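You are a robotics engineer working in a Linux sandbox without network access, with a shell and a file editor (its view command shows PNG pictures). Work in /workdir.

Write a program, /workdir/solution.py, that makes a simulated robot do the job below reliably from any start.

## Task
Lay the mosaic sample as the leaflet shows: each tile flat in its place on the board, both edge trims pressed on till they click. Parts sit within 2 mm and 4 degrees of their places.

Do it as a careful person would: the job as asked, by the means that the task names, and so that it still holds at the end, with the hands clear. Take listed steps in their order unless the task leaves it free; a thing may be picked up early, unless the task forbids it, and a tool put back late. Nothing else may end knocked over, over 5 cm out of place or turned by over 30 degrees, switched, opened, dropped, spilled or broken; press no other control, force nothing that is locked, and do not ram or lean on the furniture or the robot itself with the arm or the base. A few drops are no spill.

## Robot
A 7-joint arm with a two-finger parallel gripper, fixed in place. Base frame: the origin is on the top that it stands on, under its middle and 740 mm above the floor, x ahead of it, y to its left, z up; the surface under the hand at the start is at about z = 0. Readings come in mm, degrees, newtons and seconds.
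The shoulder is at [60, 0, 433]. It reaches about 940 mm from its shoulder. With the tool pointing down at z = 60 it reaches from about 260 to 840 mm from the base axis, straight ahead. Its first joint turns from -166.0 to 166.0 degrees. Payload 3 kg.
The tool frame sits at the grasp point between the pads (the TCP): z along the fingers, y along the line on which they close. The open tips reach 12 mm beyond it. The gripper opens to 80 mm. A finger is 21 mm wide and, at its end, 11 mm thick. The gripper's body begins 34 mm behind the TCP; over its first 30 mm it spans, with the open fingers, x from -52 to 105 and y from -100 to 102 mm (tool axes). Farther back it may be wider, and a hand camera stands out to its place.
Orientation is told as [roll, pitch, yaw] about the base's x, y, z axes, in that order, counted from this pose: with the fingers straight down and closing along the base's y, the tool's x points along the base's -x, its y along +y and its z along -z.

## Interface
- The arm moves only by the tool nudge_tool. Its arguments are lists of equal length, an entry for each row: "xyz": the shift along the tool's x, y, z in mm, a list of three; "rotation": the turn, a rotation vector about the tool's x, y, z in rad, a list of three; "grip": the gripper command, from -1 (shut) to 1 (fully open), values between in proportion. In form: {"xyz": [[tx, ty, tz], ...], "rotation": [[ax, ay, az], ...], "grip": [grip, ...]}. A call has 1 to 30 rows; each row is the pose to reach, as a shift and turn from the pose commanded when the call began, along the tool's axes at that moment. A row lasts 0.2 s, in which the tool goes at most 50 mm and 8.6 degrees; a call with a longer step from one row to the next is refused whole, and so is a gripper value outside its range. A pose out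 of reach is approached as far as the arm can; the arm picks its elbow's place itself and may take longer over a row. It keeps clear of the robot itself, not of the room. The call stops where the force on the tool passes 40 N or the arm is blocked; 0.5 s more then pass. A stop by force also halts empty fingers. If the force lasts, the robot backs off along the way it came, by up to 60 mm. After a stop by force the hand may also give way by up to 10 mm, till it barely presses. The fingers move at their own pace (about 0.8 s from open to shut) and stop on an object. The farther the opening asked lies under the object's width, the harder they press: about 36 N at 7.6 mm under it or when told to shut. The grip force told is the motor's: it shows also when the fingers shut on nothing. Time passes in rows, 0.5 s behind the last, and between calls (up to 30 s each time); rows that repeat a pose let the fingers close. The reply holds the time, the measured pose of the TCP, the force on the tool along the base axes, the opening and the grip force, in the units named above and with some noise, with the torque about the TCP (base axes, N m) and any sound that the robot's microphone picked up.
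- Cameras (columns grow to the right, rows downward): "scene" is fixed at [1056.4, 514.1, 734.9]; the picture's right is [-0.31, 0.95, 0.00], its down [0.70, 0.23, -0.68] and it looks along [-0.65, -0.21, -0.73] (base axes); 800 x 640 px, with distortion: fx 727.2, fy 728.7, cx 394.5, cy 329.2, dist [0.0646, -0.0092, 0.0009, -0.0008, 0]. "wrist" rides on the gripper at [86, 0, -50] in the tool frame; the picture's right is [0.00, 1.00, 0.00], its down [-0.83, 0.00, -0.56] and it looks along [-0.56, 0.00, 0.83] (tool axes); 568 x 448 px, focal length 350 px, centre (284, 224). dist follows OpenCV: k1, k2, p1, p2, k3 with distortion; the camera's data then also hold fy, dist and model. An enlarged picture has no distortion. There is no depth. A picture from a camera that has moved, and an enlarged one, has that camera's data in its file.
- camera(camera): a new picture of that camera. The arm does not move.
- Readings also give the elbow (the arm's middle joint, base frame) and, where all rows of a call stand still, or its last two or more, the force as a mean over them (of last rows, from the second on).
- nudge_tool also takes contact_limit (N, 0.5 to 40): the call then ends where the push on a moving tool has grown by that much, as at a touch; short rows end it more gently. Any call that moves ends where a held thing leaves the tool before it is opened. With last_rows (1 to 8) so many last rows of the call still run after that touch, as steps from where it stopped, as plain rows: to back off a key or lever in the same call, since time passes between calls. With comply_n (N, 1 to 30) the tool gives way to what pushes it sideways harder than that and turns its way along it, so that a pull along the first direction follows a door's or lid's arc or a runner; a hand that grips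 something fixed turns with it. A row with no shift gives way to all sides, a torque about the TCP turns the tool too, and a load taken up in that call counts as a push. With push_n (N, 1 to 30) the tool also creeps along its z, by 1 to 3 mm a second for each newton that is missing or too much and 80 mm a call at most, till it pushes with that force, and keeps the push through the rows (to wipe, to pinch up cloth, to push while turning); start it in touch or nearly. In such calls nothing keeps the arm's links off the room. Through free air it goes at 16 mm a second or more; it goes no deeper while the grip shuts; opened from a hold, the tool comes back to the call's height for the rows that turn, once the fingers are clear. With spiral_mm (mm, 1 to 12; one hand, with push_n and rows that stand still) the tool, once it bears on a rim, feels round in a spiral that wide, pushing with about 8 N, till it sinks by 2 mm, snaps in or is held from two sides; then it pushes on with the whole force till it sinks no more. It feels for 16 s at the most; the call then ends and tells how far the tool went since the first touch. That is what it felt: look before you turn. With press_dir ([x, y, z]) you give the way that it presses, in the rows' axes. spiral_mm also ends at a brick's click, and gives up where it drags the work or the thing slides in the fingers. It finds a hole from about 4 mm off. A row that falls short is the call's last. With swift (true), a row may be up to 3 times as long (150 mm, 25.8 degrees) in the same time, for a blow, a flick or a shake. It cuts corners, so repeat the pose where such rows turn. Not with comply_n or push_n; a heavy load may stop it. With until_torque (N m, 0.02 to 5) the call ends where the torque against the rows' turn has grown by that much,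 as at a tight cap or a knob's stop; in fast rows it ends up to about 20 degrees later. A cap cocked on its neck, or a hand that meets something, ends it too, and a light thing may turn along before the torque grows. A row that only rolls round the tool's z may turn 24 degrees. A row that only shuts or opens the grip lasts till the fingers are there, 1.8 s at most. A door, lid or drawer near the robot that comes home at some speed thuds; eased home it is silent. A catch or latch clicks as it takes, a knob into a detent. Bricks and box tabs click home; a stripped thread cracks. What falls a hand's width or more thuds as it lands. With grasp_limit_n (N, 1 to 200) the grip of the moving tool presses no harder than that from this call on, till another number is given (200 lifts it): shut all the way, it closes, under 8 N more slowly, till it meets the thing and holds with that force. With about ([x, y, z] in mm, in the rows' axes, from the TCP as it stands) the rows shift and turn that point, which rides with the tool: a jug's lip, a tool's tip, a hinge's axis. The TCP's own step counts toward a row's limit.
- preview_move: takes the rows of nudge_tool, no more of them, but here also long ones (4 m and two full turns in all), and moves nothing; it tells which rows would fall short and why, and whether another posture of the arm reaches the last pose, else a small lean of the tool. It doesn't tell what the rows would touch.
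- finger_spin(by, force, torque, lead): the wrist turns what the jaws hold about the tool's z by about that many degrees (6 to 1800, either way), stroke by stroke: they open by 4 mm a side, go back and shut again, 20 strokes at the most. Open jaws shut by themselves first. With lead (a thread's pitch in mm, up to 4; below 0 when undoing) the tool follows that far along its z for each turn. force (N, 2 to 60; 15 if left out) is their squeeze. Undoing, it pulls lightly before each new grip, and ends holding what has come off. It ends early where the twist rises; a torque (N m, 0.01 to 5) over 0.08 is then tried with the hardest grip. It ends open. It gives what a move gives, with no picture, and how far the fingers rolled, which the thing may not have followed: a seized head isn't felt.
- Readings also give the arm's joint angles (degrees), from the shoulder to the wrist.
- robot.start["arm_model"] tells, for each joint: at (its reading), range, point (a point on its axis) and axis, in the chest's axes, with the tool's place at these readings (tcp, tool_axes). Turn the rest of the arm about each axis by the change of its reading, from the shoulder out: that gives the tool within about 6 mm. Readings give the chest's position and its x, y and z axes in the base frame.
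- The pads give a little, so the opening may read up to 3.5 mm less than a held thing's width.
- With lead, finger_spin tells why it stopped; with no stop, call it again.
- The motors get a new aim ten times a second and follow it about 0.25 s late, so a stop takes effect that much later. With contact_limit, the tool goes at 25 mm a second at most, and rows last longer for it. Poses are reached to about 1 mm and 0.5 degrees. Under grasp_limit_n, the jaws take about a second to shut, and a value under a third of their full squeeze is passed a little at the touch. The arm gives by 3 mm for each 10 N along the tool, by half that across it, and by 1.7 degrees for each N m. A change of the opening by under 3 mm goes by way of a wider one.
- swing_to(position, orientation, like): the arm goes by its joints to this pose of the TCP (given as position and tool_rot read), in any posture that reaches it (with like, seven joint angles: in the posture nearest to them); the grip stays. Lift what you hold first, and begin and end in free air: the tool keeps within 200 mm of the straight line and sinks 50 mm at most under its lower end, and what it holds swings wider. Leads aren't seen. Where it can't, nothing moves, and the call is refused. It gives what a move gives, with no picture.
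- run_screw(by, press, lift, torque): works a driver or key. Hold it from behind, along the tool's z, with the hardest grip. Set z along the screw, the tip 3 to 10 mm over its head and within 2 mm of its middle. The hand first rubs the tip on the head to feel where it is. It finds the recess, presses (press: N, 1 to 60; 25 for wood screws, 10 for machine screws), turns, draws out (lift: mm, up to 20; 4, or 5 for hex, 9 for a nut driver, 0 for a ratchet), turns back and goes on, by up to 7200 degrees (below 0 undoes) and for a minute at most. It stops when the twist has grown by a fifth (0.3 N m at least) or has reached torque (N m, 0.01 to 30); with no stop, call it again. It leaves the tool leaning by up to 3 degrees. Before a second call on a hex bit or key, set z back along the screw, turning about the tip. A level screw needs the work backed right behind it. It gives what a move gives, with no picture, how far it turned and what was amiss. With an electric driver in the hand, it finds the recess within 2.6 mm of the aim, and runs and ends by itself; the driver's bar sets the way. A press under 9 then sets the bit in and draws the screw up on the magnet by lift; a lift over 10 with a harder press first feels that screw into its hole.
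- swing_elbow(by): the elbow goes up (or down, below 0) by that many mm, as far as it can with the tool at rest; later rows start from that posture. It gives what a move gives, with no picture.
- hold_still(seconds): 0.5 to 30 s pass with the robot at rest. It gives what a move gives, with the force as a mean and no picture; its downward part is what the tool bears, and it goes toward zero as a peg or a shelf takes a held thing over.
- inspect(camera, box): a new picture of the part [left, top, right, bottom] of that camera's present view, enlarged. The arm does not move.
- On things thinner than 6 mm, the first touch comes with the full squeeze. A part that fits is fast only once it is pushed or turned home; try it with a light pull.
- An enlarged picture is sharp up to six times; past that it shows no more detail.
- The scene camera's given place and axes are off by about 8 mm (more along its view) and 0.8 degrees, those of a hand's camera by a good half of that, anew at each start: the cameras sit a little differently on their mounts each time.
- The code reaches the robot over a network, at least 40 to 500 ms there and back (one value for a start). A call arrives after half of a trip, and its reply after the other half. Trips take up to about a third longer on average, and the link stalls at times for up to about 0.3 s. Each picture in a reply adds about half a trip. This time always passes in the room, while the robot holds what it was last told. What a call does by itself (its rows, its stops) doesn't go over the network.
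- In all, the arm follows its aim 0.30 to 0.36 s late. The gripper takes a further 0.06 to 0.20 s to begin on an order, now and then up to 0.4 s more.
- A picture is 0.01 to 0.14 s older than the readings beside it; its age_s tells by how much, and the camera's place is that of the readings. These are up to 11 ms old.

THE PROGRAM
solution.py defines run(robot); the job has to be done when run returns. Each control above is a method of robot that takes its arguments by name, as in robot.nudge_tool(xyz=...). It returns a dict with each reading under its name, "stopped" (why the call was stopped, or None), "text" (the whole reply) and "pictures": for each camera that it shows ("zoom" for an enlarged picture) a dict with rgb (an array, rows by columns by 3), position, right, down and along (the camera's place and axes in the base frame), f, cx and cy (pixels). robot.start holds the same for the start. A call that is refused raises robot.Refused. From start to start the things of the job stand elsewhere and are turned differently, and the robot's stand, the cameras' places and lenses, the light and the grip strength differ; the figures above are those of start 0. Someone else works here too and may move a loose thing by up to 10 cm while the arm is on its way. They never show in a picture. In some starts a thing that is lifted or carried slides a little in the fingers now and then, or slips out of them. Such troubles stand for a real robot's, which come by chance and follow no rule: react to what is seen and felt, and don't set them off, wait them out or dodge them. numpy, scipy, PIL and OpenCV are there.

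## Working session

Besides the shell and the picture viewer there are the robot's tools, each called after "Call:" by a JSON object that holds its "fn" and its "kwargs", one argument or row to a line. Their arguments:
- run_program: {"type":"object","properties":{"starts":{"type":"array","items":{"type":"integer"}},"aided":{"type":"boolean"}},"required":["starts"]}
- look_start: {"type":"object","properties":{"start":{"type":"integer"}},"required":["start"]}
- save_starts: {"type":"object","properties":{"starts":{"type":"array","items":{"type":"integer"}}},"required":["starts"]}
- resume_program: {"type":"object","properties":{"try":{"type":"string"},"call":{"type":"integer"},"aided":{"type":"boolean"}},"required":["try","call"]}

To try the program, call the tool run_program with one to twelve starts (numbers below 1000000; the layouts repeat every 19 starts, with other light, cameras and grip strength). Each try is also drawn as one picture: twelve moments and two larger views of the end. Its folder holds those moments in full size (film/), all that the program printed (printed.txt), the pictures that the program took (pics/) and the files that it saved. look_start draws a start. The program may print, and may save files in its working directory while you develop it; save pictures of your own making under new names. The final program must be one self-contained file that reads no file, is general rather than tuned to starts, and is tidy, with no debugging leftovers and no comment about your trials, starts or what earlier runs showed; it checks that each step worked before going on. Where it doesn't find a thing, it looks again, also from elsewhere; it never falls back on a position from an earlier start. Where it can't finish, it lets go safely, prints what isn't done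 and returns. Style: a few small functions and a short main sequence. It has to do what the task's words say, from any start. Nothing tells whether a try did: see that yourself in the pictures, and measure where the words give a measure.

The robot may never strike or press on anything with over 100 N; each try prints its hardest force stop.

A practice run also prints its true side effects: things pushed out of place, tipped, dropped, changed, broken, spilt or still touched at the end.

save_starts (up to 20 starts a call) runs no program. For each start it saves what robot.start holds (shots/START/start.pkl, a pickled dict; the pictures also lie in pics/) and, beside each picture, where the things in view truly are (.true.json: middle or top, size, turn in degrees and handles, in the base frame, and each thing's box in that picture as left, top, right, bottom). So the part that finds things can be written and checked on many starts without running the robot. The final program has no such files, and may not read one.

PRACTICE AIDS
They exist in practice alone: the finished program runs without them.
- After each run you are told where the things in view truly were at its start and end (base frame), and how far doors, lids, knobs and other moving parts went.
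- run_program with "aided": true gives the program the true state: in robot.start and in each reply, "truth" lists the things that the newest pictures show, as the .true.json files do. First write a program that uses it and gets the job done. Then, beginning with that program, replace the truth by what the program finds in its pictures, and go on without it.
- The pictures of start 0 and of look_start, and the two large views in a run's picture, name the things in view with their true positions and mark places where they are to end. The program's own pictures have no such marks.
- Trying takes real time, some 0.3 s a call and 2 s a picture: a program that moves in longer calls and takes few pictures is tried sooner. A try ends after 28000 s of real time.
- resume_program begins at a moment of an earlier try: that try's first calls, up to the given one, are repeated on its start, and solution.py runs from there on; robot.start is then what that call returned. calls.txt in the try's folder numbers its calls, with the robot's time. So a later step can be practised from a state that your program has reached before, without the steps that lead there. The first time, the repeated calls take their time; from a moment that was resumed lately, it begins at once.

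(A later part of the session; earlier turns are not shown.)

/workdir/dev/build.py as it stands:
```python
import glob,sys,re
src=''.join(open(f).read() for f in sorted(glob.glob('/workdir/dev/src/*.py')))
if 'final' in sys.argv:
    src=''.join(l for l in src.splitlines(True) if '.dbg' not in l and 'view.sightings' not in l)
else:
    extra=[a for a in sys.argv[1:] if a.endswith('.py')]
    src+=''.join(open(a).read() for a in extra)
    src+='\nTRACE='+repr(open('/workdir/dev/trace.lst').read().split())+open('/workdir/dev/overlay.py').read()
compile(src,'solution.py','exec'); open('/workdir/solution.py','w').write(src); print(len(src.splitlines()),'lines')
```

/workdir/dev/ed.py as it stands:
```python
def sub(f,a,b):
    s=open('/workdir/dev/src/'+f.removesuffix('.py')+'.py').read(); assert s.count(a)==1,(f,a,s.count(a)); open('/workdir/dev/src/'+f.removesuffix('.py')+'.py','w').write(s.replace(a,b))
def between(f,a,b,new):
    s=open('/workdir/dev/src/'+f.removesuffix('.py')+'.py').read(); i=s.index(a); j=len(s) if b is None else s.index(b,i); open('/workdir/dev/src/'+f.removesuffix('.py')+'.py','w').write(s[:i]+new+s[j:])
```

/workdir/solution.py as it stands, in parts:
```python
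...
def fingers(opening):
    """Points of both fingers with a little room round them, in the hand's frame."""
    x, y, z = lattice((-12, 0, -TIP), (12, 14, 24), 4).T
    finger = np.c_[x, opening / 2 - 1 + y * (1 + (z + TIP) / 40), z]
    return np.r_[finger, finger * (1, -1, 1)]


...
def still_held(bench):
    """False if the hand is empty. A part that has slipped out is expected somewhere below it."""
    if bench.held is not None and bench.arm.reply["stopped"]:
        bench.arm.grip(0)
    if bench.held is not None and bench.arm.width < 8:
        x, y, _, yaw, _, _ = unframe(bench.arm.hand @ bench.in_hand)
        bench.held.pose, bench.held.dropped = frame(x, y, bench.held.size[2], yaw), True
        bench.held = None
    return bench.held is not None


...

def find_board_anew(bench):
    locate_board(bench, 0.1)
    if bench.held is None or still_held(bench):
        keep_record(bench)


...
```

Call:
{"fn": "run_program", "kwargs": {
  "starts": [200,201,202,203,204,205,206,207,208,209]
}}

```text
start 200: the program ran to its end; ended at 1084 s after 805 calls; force stops 1, the hardest at 40 N; side effects: none; picture: runs/048_start200/film.png
truly, at the start (base frame, mm): sample board middle [405.0, 427.0, 11.0], turned 45.0 degrees; large mosaic tile middle [322.0, 539.0, 5.0], turned -45.0 degrees; long mosaic tile middle [237.0, 449.0, 5.0], turned -145.0 degrees; small mosaic tile middle [264.0, 569.0, 5.0], turned 85.0 degrees; long mosaic tile middle [195.0, 238.0, 5.0], turned 71.0 degrees; long mosaic tile middle [582.0, 621.0, 5.0], turned 65.0 degrees; large mosaic tile middle [128.0, 447.0, 5.0], turned -124.0 degrees; long mosaic tile middle [276.0, 287.0, 5.0], turned 95.0 degrees; small mosaic tile middle [365.0, 240.0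, 5.0], turned -144.0 degrees; small mosaic tile middle [495.0, 651.0, 5.0], turned -104.0 degrees; long mosaic tile middle [626.0, 553.0, 5.0], turned -153.0 degrees; edge trim middle [535.0, 523.0, 6.0], turned 142.0 degrees; edge trim middle [376.0, 663.0, 6.0], turned 69.0 degrees
truly, at the end (base frame, mm): sample board middle [405.0, 427.0, 11.0], turned 45.0 degrees; large mosaic tile middle [358.0, 398.0, 21.0], turned -45.0 degrees; long mosaic tile middle [386.0, 371.0, 21.0], turned -135.0 degrees; small mosaic tile middle [377.0, 436.0, 21.0], turned 45.0 degrees; long mosaic tile middle [405.0, 407.0, 21.0], turned -45.0 degrees; long mosaic tile middle [405.0, 463.0, 21.0], turned -135.0 degrees; large mosaic tile middle [432.0, 435.0, 21.0], turned 135.0 degrees; long mosaic tile middle [442.0, 481.0, 21.0], turned 135.0 degrees; small mosaic tile middle [469.0, 453.0, 21.0], turned -135.0 degrees; small mosaic tile middle [450.0, 509.0, 21.0], turned 134.0 degrees; long mosaic tile middle [478.0, 481.0, 21.0], turned 135.0 degrees; edge trim middle [447.0, 401.0, 22.0], turned 45.0 degrees; edge trim middle [380.0, 469.0, 22.0], turned 45.0 degrees; leaflet middle [211.0, 750.0, 133.0], turned 42.0 degrees
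All tiles and both trims are laid.

start 201: the program ran to its end; ended at 1070 s after 776 calls; force stops 0; side effects: none; picture: runs/048_start201/film.png
truly, at the start (base frame, mm): sample board middle [530.0, -226.0, 11.0], turned 9.0 degrees; large mosaic tile middle [682.0, -15.0, 5.0], turned -159.0 degrees; long mosaic tile middle [212.0, -70.0, 5.0], turned 42.0 degrees; small mosaic tile middle [804.0, -298.0, 5.0], turned -5.0 degrees; long mosaic tile middle [242.0, -181.0, 5.0], turned 100.0 degrees; long mosaic tile middle [838.0, -151.0, 5.0], turned 2.0 degrees; large mosaic tile middle [532.0, -351.0, 5.0], turned -4.0 degrees; long mosaic tile middle [366.0, -259.0, 5.0], turned -6.0 degrees; small mosaic tile middle [311.0, -232.0, 5.0], turned 164.0 degrees; small mosaic tile middle [731.0, -118.0, 5.0], turned 174.0 degrees; long mosaic tile middle [784.0, -243.0, 5.0], turned 131.0 degrees; edge trim middle [482.0, -98.0, 6.0], turned 2.0 degrees; edge trim middle [505.0, -32.0, 6.0], turned -171.0 degrees; leaflet middle [497.0, 139.0, 133.0], turned -1.0 degrees
truly, at the end (base frame, mm): sample board middle [530.0, -226.0, 11.0], turned 9.0 degrees; large mosaic tile middle [476.0, -221.0, 21.0], turned -171.0 degrees; long mosaic tile middle [482.0, -260.0, 21.0], turned -172.0 degrees; small mosaic tile middle [513.0, -203.0, 21.0], turned -81.0 degrees; long mosaic tile middle [519.0, -241.0, 21.0], turned 99.0 degrees; long mosaic tile middle [551.0, -197.0, 21.0], turned 9.0 degrees; large mosaic tile middle [557.0, -235.0, 21.0], turned -82.0 degrees; long mosaic tile middle [592.0, -203.0, 21.0], turned 98.0 degrees; small mosaic tile middle [598.0, -243.0, 21.0], turned -171.0 degrees; small mosaic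 tile middle [615.0, -187.0, 21.0], turned 99.0 degrees; long mosaic tile middle [621.0, -226.0, 21.0], turned 98.0 degrees; edge trim middle [549.0, -272.0, 22.0], turned 9.0 degrees; edge trim middle [535.0, -177.0, 22.0], turned -171.0 degrees; leaflet middle [497.0, 139.0, 133.0], turned -1.0 degrees
All tiles and both trims are laid.

start 202: the program ran to its end; ended at 1128 s after 684 calls; force stops 1, the hardest at 40 N; side effects: none; picture: runs/048_start202/film.png
truly, at the start (base frame, mm): sample board middle [453.0, -279.0, 11.0], turned -10.0 degrees; large mosaic tile middle [636.0, -260.0, 5.0], turned 30.0 degrees; long mosaic tile middle [270.0, -285.0, 5.0], turned -174.0 degrees; small mosaic tile middle [484.0, -73.0, 5.0], turned 98.0 degrees; long mosaic tile middle [90.0, -328.0, 5.0], turned 175.0 degrees; long mosaic tile middle [684.0, -355.0, 5.0], turned -14.0 degrees; large mosaic tile middle [428.0, -90.0, 5.0], turned -95.0 degrees; long mosaic tile middle [250.0, -189.0, 5.0], turned 128.0 degrees; small mosaic tile middle [252.0, -386.0, 5.0], turned 136.0 degrees; small mosaic tile middle [562.0, -393.0, 5.0], turned 108.0 degrees; long mosaic tile middle [838.0, -300.0, 5.0], turned 125.0 degrees; edge trim middle [440.0, -168.0, 6.0], turned 3.0 degrees; edge trim middle [660.0, -113.0, 6.0], turned 5.0 degrees
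truly, at the end (base frame, mm): sample board middle [453.0, -279.0, 11.0], turned -10.0 degrees; large mosaic tile middle [403.0, -256.0, 21.0], turned 80.0 degrees; long mosaic tile middle [397.0, -295.0, 21.0], turned 170.0 degrees; small mosaic tile middle [444.0, -251.0, 21.0], turned 80.0 degrees; long mosaic tile middle [437.0, -289.0, 21.0], turned 79.0 degrees; long mosaic tile middle [482.0, -258.0, 21.0], turned -11.0 degrees; large mosaic tile middle [476.0, -296.0, 21.0], turned 170.0 degrees; long mosaic tile middle [519.0, -278.0, 21.0], turned 80.0 degrees; small mosaic tile middle [512.0, -316.0, 21.0], turned 170.0 degrees; small mosaic tile middle [546.0, -270.0, 21.0], turned -10.0 degrees; long mosaic tile middle [540.0, -307.0, 21.0], turned 79.0 degrees; edge trim middle [474.0, -234.0, 22.0], turned -10.0 degrees; edge trim middle [456.0, -328.0, 22.0], turned -10.0 degrees; leaflet middle [504.0, 77.0, 133.0], turned 5.0 degrees
All tiles and both trims are laid.

start 203: the program ran to its end; ended at 1172 s after 766 calls; force stops 0; side effects: none; picture: runs/048_start203/film.png
truly, at the start (base frame, mm): sample board middle [367.0, 313.0, 11.0], turned -1.0 degrees; large mosaic tile middle [159.0, 302.0, 5.0], turned 134.0 degrees; long mosaic tile middle [749.0, 359.0, 5.0], turned 81.0 degrees; small mosaic tile middle [75.0, 356.0, 5.0], turned 12.0 degrees; long mosaic tile middle [552.0, 320.0, 5.0], turned 13.0 degrees; long mosaic tile middle [53.0, 276.0, 5.0], turned -74.0 degrees; large mosaic tile middle [730.0, 232.0, 5.0], turned 167.0 degrees; long mosaic tile middle [553.0, 246.0, 5.0], turned 156.0 degrees; small mosaic tile middle [575.0, 103.0, 5.0], turned -93.0 degrees; small mosaic tile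 middle [209.0, 376.0, 5.0], turned -81.0 degrees; long mosaic tile middle [259.0, 204.0, 5.0], turned 42.0 degrees; edge trim middle [430.0, 179.0, 6.0], turned -9.0 degrees; edge trim middle [381.0, 104.0, 6.0], turned 175.0 degrees; leaflet middle [390.0, -43.0, 133.0], turned 176.0 degrees
truly, at the end (base frame, mm): sample board middle [367.0, 313.0, 11.0], turned -1.0 degrees; large mosaic tile middle [314.0, 327.0, 21.0], turned 89.0 degrees; long mosaic tile middle [313.0, 289.0, 21.0], turned 179.0 degrees; small mosaic tile middle [354.0, 340.0, 21.0], turned -1.0 degrees; long mosaic tile middle [352.0, 301.0, 21.0], turned -91.0 degrees; long mosaic tile middle [393.0, 339.0, 21.0], turned -1.0 degrees; large mosaic tile middle [391.0, 300.0, 21.0], turned 89.0 degrees; long mosaic tile middle [431.0, 325.0, 21.0], turned -92.0 degrees; small mosaic tile middle [430.0, 286.0, 21.0], turned -1.0 degrees; small mosaic tile middle [457.0, 338.0, 21.0], turned -91.0 degrees; long mosaic tile middle [457.0, 299.0, 21.0], turned 89.0 degrees; edge trim middle [378.0, 265.0, 22.0], turned -1.0 degrees; edge trim middle [380.0, 361.0, 22.0], turned 179.0 degrees; leaflet middle [390.0, -43.0, 133.0], turned 176.0 degrees
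All tiles and both trims are laid.

start 204: the program ran to its end; ended at 905 s after 667 calls; force stops 0; side effects: none; picture: runs/048_start204/film.png
truly, at the start (base frame, mm): sample board middle [85.0, -414.0, 11.0], turned -42.0 degrees; large mosaic tile middle [452.0, -619.0, 5.0], turned -43.0 degrees; long mosaic tile middle [52.0, -557.0, 5.0], turned 153.0 degrees; small mosaic tile middle [167.0, -349.0, 5.0], turned 161.0 degrees; long mosaic tile middle [-177.0, -220.0, 5.0], turned -123.0 degrees; long mosaic tile middle [347.0, -599.0, 5.0], turned -24.0 degrees; large mosaic tile middle [250.0, -373.0, 5.0], turned 173.0 degrees; long mosaic tile middle [-46.0, -333.0, 5.0], turned -122.0 degrees; small mosaic tile middle [256.0, -466.0, 5.0], turned -161.0 degrees; small mosaic tile middle [416.0, -697.0, 5.0], turned 115.0 degrees; long mosaic tile middle [210.0, -549.0, 5.0], turned 94.0 degrees; edge trim middle [101.0, -221.0, 6.0], turned -44.0 degrees; edge trim middle [385.0, -481.0, 6.0], turned -52.0 degrees; leaflet middle [434.0, -209.0, 133.0], turned -53.0 degrees
truly, at the end (base frame, mm): sample board middle [85.0, -415.0, 11.0], turned -42.0 degrees; large mosaic tile middle [54.0, -369.0, 21.0], turned 48.0 degrees; long mosaic tile middle [28.0, -398.0, 21.0], turned 138.0 degrees; small mosaic tile middle [92.0, -386.0, 21.0], turned 138.0 degrees; long mosaic tile middle [66.0, -414.0, 21.0], turned -133.0 degrees; long mosaic tile middle [121.0, -412.0, 21.0], turned -42.0 degrees; large mosaic tile middle [95.0, -441.0, 21.0], turned 48.0 degrees; long mosaic tile middle [141.0, -448.0, 21.0], turned -132.0 degrees; small mosaic tile middle [115.0, -477.0, 21.0], turned -132.0 degrees;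 small mosaic tile middle [169.0, -456.0, 21.0], turned -42.0 degrees; long mosaic tile middle [143.0, -485.0, 21.0], turned 48.0 degrees; edge trim middle [61.0, -458.0, 22.0], turned 138.0 degrees; edge trim middle [126.0, -387.0, 22.0], turned -42.0 degrees; leaflet middle [434.0, -209.0, 133.0], turned -53.0 degrees
All tiles and both trims are laid.

start 205: the program ran to its end; ended at 1193 s after 707 calls; force stops 0; side effects: none; picture: runs/048_start205/film.png
truly, at the start (base frame, mm): sample board middle [449.0, 294.0, 11.0], turned -177.0 degrees; large mosaic tile middle [205.0, 276.0, 5.0], turned 51.0 degrees; long mosaic tile middle [663.0, 381.0, 5.0], turned -129.0 degrees; small mosaic tile middle [279.0, 86.0, 5.0], turned 22.0 degrees; long mosaic tile middle [608.0, 248.0, 5.0], turned 103.0 degrees; long mosaic tile middle [233.0, 154.0, 5.0], turned -140.0 degrees; large mosaic tile middle [711.0, 196.0, 5.0], turned -163.0 degrees; long mosaic tile middle [375.0, 127.0, 5.0], turned -132.0 degrees; small mosaic tile middle [606.0, 325.0, 5.0], turned 168.0 degrees; small mosaic tile middle [56.0, 382.0, 5.0], turned -13.0 degrees; long mosaic tile middle [559.0, 174.0, 5.0], turned -125.0 degrees; edge trim middle [222.0, 397.0, 6.0], turned -178.0 degrees; edge trim middle [456.0, 51.0, 6.0], turned 176.0 degrees; leaflet middle [389.0, -89.0, 133.0], turned -178.0 degrees
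truly, at the end (base frame, mm): sample board middle [449.0, 294.0, 11.0], turned -177.0 degrees; large mosaic tile middle [503.0, 284.0, 21.0], turned -177.0 degrees; long mosaic tile middle [500.0, 323.0, 21.0], turned -177.0 degrees; small mosaic tile middle [464.0, 269.0, 21.0], turned 93.0 degrees; long mosaic tile middle [462.0, 307.0, 21.0], turned -87.0 degrees; long mosaic tile middle [425.0, 267.0, 21.0], turned -177.0 degrees; large mosaic tile middle [423.0, 306.0, 21.0], turned -87.0 degrees; long mosaic tile middle [386.0, 277.0, 21.0], turned -87.0 degrees; small mosaic tile middle [384.0, 317.0, 21.0], turned -177.0 degrees; small mosaic tile middle [360.0, 263.0, 21.0], turned 93.0 degrees; long mosaic tile middle [358.0, 302.0, 21.0], turned -86.0 degrees; edge trim middle [434.0, 341.0, 22.0], turned -177.0 degrees; edge trim middle [439.0, 245.0, 22.0], turned -177.0 degrees; leaflet middle [389.0, -89.0, 133.0], turned -178.0 degrees
All tiles and both trims are laid.

start 206: the program ran to its end; ended at 1339 s after 802 calls; force stops 0; side effects: none; picture: runs/048_start206/film.png
truly, at the start (base frame, mm): sample board middle [379.0, -21.0, 11.0], turned 179.0 degrees; large mosaic tile middle [485.0, 253.0, 5.0], turned 73.0 degrees; long mosaic tile middle [222.0, -13.0, 5.0], turned -126.0 degrees; small mosaic tile middle [628.0, 232.0, 5.0], turned 124.0 degrees; long mosaic tile middle [179.0, 125.0, 5.0], turned -175.0 degrees; long mosaic tile middle [639.0, 10.0, 5.0], turned 14.0 degrees; large mosaic tile middle [381.0, 212.0, 5.0], turned -33.0 degrees; long mosaic tile middle [247.0, 225.0, 5.0], turned 32.0 degrees; small mosaic tile middle [249.0, 159.0, 5.0], turned 95.0 degrees; small mosaic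 tile middle [464.0, 172.0, 5.0], turned -131.0 degrees; long mosaic tile middle [574.0, 155.0, 5.0], turned 171.0 degrees; edge trim middle [421.0, 103.0, 6.0], turned 3.0 degrees; edge trim middle [741.0, 50.0, 6.0], turned 119.0 degrees
truly, at the end (base frame, mm): sample board middle [379.0, -21.0, 11.0], turned 179.0 degrees; large mosaic tile middle [432.0, -35.0, 21.0], turned -1.0 degrees; long mosaic tile middle [433.0, 4.0, 21.0], turned 178.0 degrees; small mosaic tile middle [392.0, -47.0, 21.0], turned -1.0 degrees; long mosaic tile middle [393.0, -9.0, 21.0], turned 89.0 degrees; long mosaic tile middle [354.0, -47.0, 21.0], turned 179.0 degrees; large mosaic tile middle [354.0, -8.0, 21.0], turned -1.0 degrees; long mosaic tile middle [315.0, -33.0, 21.0], turned 88.0 degrees; small mosaic tile middle [315.0, 6.0, 21.0], turned 89.0 degrees; small mosaic tile middle [288.0, -45.0, 21.0], turned -91.0 degrees; long mosaic tile middle [289.0, -6.0, 21.0], turned 89.0 degrees; edge trim middle [368.0, 27.0, 22.0], turned -1.0 degrees; edge trim middle [366.0, -69.0, 22.0], turned 179.0 degrees; leaflet middle [378.0, 414.0, 133.0], turned 4.0 degrees
All tiles and both trims are laid.

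start 207: the program ran to its end; ended at 925 s after 667 calls; force stops 0; side effects: none; picture: runs/048_start207/film.png
truly, at the start (base frame, mm): sample board middle [470.0, -247.0, 11.0], turned 4.0 degrees; large mosaic tile middle [761.0, -185.0, 5.0], turned -40.0 degrees; long mosaic tile middle [290.0, -305.0, 5.0], turned 5.0 degrees; small mosaic tile middle [508.0, -16.0, 5.0], turned 177.0 degrees; long mosaic tile middle [158.0, -197.0, 5.0], turned 102.0 degrees; long mosaic tile middle [686.0, -139.0, 5.0], turned -176.0 degrees; large mosaic tile middle [298.0, -212.0, 5.0], turned -13.0 degrees; long mosaic tile middle [176.0, -323.0, 5.0], turned -104.0 degrees; small mosaic tile middle [630.0, -18.0, 5.0], turned 6.0 degrees; small mosaic tile middle [847.0, -128.0, 5.0], turned -50.0 degrees; long mosaic tile middle [699.0, -308.0, 5.0], turned 78.0 degrees; edge trim middle [382.0, -113.0, 6.0], turned -5.0 degrees; edge trim middle [505.0, -66.0, 6.0], turned -2.0 degrees; leaflet middle [580.0, 143.0, 133.0], turned -4.0 degrees
truly, at the end (base frame, mm): sample board middle [470.0, -247.0, 11.0], turned 4.0 degrees; large mosaic tile middle [417.0, -238.0, 21.0], turned -87.0 degrees; long mosaic tile middle [419.0, -276.0, 21.0], turned 4.0 degrees; small mosaic tile middle [455.0, -223.0, 21.0], turned -176.0 degrees; long mosaic tile middle [457.0, -261.0, 21.0], turned 94.0 degrees; long mosaic tile middle [494.0, -220.0, 21.0], turned -176.0 degrees; large mosaic tile middle [496.0, -259.0, 21.0], turned 4.0 degrees; long mosaic tile middle [534.0, -230.0, 21.0], turned -87.0 degrees; small mosaic tile middle [536.0, -269.0, 21.0], turned -87.0 degrees; small mosaic tile middle [559.0, -216.0, 21.0], turned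 -176.0 degrees; long mosaic tile middle [561.0, -255.0, 21.0], turned 94.0 degrees; edge trim middle [479.0, -199.0, 22.0], turned -177.0 degrees; edge trim middle [485.0, -294.0, 22.0], turned 4.0 degrees; leaflet middle [580.0, 143.0, 133.0], turned -4.0 degrees
All tiles and both trims are laid.

start 208: the program ran to its end; ended at 1164 s after 806 calls; force stops 0; side effects: none; picture: runs/048_start208/film.png
truly, at the start (base frame, mm): sample board middle [438.0, -35.0, 11.0], turned 0.0 degrees; large mosaic tile middle [644.0, -90.0, 5.0], turned -85.0 degrees; long mosaic tile middle [253.0, -137.0, 5.0], turned 137.0 degrees; small mosaic tile middle [754.0, 137.0, 5.0], turned -41.0 degrees; long mosaic tile middle [275.0, -28.0, 5.0], turned -45.0 degrees; long mosaic tile middle [499.0, -149.0, 5.0], turned 116.0 degrees; large mosaic tile middle [360.0, 139.0, 5.0], turned 10.0 degrees; long mosaic tile middle [204.0, 23.0, 5.0], turned -61.0 degrees; small mosaic tile middle [157.0, -47.0, 5.0], turned 38.0 degrees; small mosaic tile middle [742.0, 83.0, 5.0], turned -58.0 degrees; long mosaic tile middle [850.0, 62.0, 5.0], turned -13.0 degrees; edge trim middle [529.0, 69.0, 6.0], turned -3.0 degrees; edge trim middle [507.0, 164.0, 6.0], turned -3.0 degrees
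truly, at the end (base frame, mm): sample board middle [438.0, -35.0, 11.0], turned 0.0 degrees; large mosaic tile middle [385.0, -22.0, 21.0], turned -90.0 degrees; long mosaic tile middle [385.0, -61.0, 21.0], turned -180.0 degrees; small mosaic tile middle [424.0, -9.0, 21.0], turned 1.0 degrees; long mosaic tile middle [424.0, -48.0, 21.0], turned -90.0 degrees; long mosaic tile middle [463.0, -9.0, 21.0], turned 180.0 degrees; large mosaic tile middle [463.0, -48.0, 21.0], turned 0.0 degrees; long mosaic tile middle [502.0, -22.0, 21.0], turned -90.0 degrees; small mosaic tile middle [502.0, -61.0, 21.0], turned 180.0 degrees; small mosaic tile middle [528.0, -9.0, 21.0], turned 180.0 degrees; long mosaic tile middle [528.0, -48.0, 21.0], turned -90.0 degrees; edge trim middle [450.0, 13.0, 22.0], turned 0.0 degrees; edge trim middle [450.0, -83.0, 22.0], turned 0.0 degrees; leaflet middle [428.0, 359.0, 133.0], turned 10.0 degrees
All tiles and both trims are laid.

start 209: the program ran to its end; ended at 1044 s after 711 calls; force stops 0; side effects: none; picture: runs/048_start209/film.png
truly, at the start (base frame, mm): sample board middle [448.0, 270.0, 11.0], turned -134.0 degrees; large mosaic tile middle [603.0, 480.0, 5.0], turned 135.0 degrees; long mosaic tile middle [624.0, 313.0, 5.0], turned 148.0 degrees; small mosaic tile middle [551.0, 418.0, 5.0], turned -131.0 degrees; long mosaic tile middle [235.0, 47.0, 5.0], turned 155.0 degrees; long mosaic tile middle [654.0, 433.0, 5.0], turned 74.0 degrees; large mosaic tile middle [303.0, 117.0, 5.0], turned -121.0 degrees; long mosaic tile middle [353.0, 30.0, 5.0], turned 173.0 degrees; small mosaic tile middle [434.0, 463.0, 5.0], turned 3.0 degrees; small mosaic tile middle [570.0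, 632.0, 5.0], turned 76.0 degrees; long mosaic tile middle [513.0, 480.0, 5.0], turned 37.0 degrees; edge trim middle [407.0, 533.0, 6.0], turned 45.0 degrees; edge trim middle [338.0, 323.0, 6.0], turned 40.0 degrees
truly, at the end (base frame, mm): sample board middle [448.0, 270.0, 11.0], turned -134.0 degrees; large mosaic tile middle [494.0, 299.0, 21.0], turned 46.0 degrees; long mosaic tile middle [467.0, 326.0, 21.0], turned 45.0 degrees; small mosaic tile middle [477.0, 262.0, 21.0], turned 136.0 degrees; long mosaic tile middle [449.0, 290.0, 21.0], turned 136.0 degrees; long mosaic tile middle [450.0, 234.0, 21.0], turned -133.0 degrees; large mosaic tile middle [422.0, 261.0, 21.0], turned -44.0 degrees; long mosaic tile middle [413.0, 216.0, 21.0], turned 136.0 degrees; small mosaic tile middle [385.0, 242.0, 21.0], turned 46.0 degrees; small mosaic tile middle [405.0, 187.0, 21.0], turned 135.0 degrees; long mosaic tile middle [376.0, 215.0, 21.0], turned -44.0 degrees; edge trim middle [475.0, 228.0, 22.0], turned 46.0 degrees; edge trim middle [406.0, 295.0, 22.0], turned 46.0 degrees; leaflet middle [258.0, 592.0, 133.0], turned 41.0 degrees
All tiles and both trims are laid.
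```

```bash
cp /workdir/solution.py /workdir/dev/final_048.py; cd /workdir/runs; ls 048_start200 048_start200/film | head -30; grep -n -i -E "stop|force" 048_start200/calls.txt 048_start202/calls.txt | head
```

```text
048_start200:
calls.txt
film
film.png
pics
printed.txt
solution.py

048_start200/film:
00_0s.png
01_37s.png
02_83s.png
03_119s.png
04_173s.png
05_249s.png
06_385s.png
07_531s.png
08_658s.png
09_772s.png
10_951s.png
11_1084s.png
```

View /workdir/runs/048_start200/film.png

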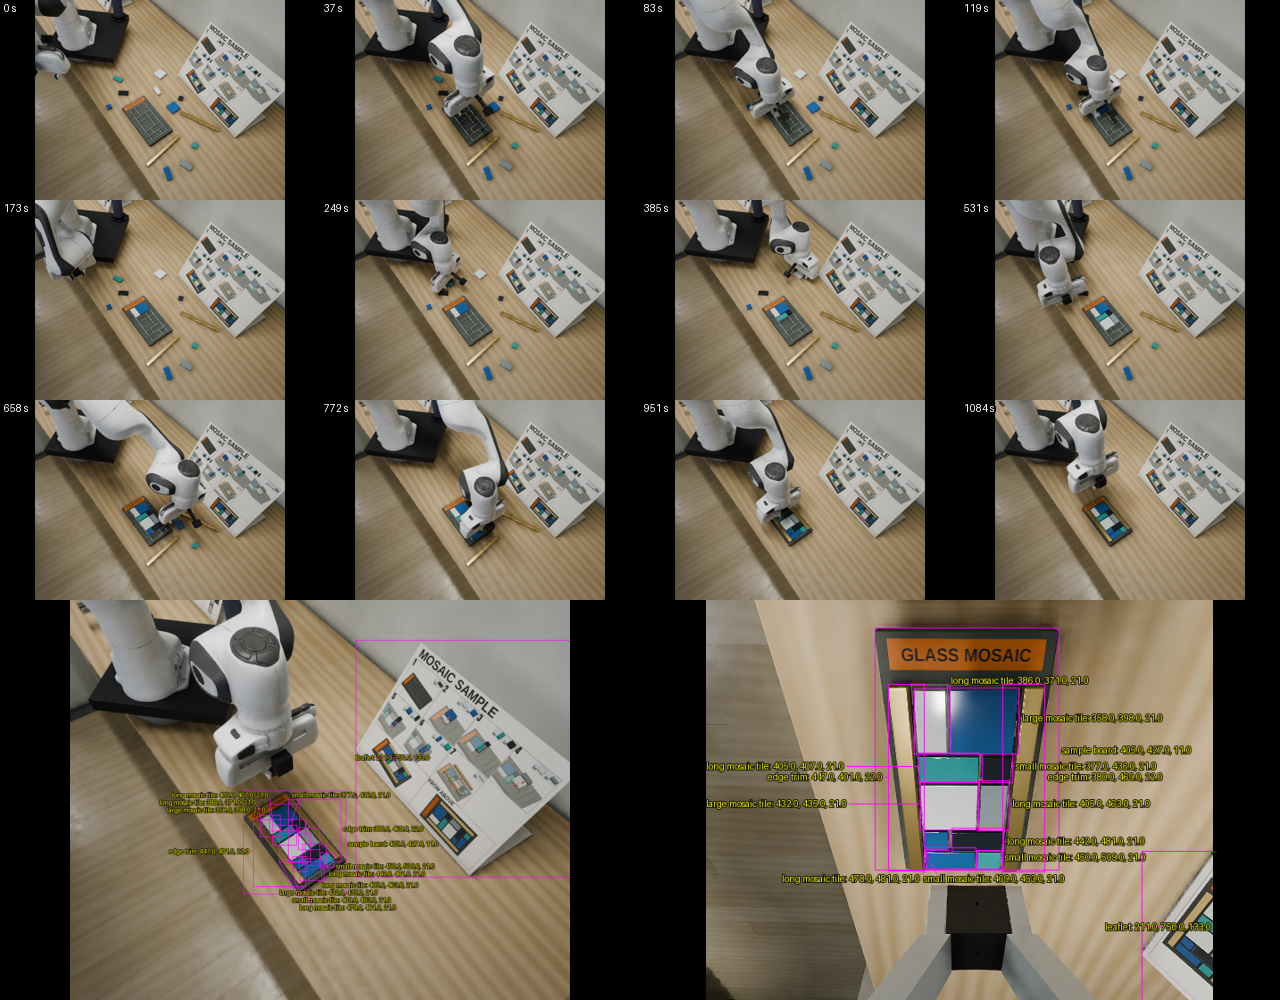

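```bash
cd /workdir/dev; cat > chk.py <<'E'
import numpy as np,sys
P=[(-65,13,0,90),(-65,-26,0,180),(-26,26,0,90),(-26,-13,90,180),(13,26,0,180),(13,-13,0,90),(52,13,90,180),(52,-26,0,90),(78,26,0,90),(78,-13,90,180),(0,47.5,0,180),(0,47.5,0,180)]
for line in sys.stdin:
    if not line.strip(): continue
    s,rest=line.split(':'); R=np.array([[float(v) for v in g.split()] for g in rest.split(';')]); b,T=R[0],R[1:]
    best=None
    for dy in np.linspace(-.5,.5,11):
        a=np.radians(b[2]+dy); M=np.array([[np.cos(a),np.sin(a)],[-np.sin(a),np.cos(a)]])
        xy=(T[:,:2]-b[:2])@M.T-(12,0); xy[10:,1]=abs(xy[10:,1])
        d=np.linalg.norm(xy-np.array(P)[:,:2],axis=1); t=[abs((q-b[2]-dy-p[2]+p[3]/2)%p[3]-p[3]/2) for q,p in zip(T[:,2],P)]
        if best is None or d.max()<best[0]: best=d.max(),max(t)
    print(s,'worst %.1f mm, %.1f deg'%best)
E
python3 chk.py <<'E'
200: 405 427 45;358 398 -45;386 371 -135;377 436 45;405 407 -45;405 463 -135;432 435 135;442 481 135;469 453 -135;450 509 134;478 481 135;447 401 45;380 469 45
201: 530 -226 9;476 -221 -171;482 -260 -172;513 -203 -81;519 -241 99;551 -197 9;557 -235 -82;592 -203 98;598 -243 -171;615 -187 99;621 -226 98;549 -272 9;535 -177 -171
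202: 453 -279 -10;403 -256 80;397 -295 170;444 -251 80;437 -289 79;482 -258 -11;476 -296 170;519 -278 80;512 -316 170;546 -270 -10;540 -307 79;474 -234 -10;456 -328 -10
203: 367 313 -1;314 327 89;313 289 179;354 340 -1;352 301 -91;393 339 -1;391 300 89;431 325 -92;430 286 -1;457 338 -91;457 299 89;378 265 -1;380 361 179
204: 85 -415 -42;54 -369 48;28 -398 138;92 -386 138;66 -414 -133;121 -412 -42;95 -441 48;141 -448 -132;115 -477 -132;169 -456 -42;143 -485 48;61 -458 138;126 -387 -42
205: 449 294 -177;503 284 -177;500 323 -177;464 269 93;462 307 -87;425 267 -177;423 306 -87;386 277 -87;384 317 -177;360 263 93;358 302 -86;434 341 -177;439 245 -177
206: 379 -21 179;432 -35 -1;433 4 178;392 -47 -1;393 -9 89;354 -47 179;354 -8 -1;315 -33 88;315 6 89;288 -45 -91;289 -6 89;368 27 -1;366 -69 179
207: 470 -247 4;417 -238 -87;419 -276 4;455 -223 -176;457 -261 94;494 -220 -176;496 -259 4;534 -230 -87;536 -269 -87;559 -216 -176;561 -255 94;479 -199 -177;485 -294 4
208: 438 -35 0;385 -22 -90;385 -61 -180;424 -9 1;424 -48 -90;463 -9 180;463 -48 0;502 -22 -90;502 -61 180;528 -9 180;528 -48 -90;450 13 0;450 -83 0
209: 448 270 -134;494 299 46;467 326 45;477 262 136;449 290 136;450 234 -133;422 261 -44;413 216 136;385 242 46;405 187 135;376 215 -44;475 228 46;406 295 46
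E
cat > ch15.py <<'E'
from ed import *
sub('90_job','''    if bench.held is not None and bench.arm.width < 8:
''','''    if bench.held is not None and bench.arm.width < 8:
        print(f"The {bench.held} has slipped out of the fingers.")
''')
sub('90_job','''def find_board_anew(bench):
''','''def find_board_anew(bench):
    print("The board is not where it was.")
''')
E
python3 ch15.py; python3 build.py final; python3 lint.py | tail -1; diff final_048.py ../solution.py
```

```text
200 worst 1.2 mm, 1.0 deg
201 worst 1.1 mm, 0.5 deg
202 worst 0.9 mm, 0.9 deg
203 worst 1.0 mm, 0.8 deg
204 worst 1.1 mm, 0.5 deg
205 worst 1.0 mm, 1.2 deg
206 worst 0.8 mm, 0.8 deg
207 worst 1.2 mm, 0.7 deg
208 worst 0.5 mm, 1.0 deg
209 worst 1.2 mm, 1.1 deg
1737 lines
max line 120 0
1413a1414
>         print(f"The {bench.held} has slipped out of the fingers.")
1598a1600
>     print("The board is not where it was.")
```

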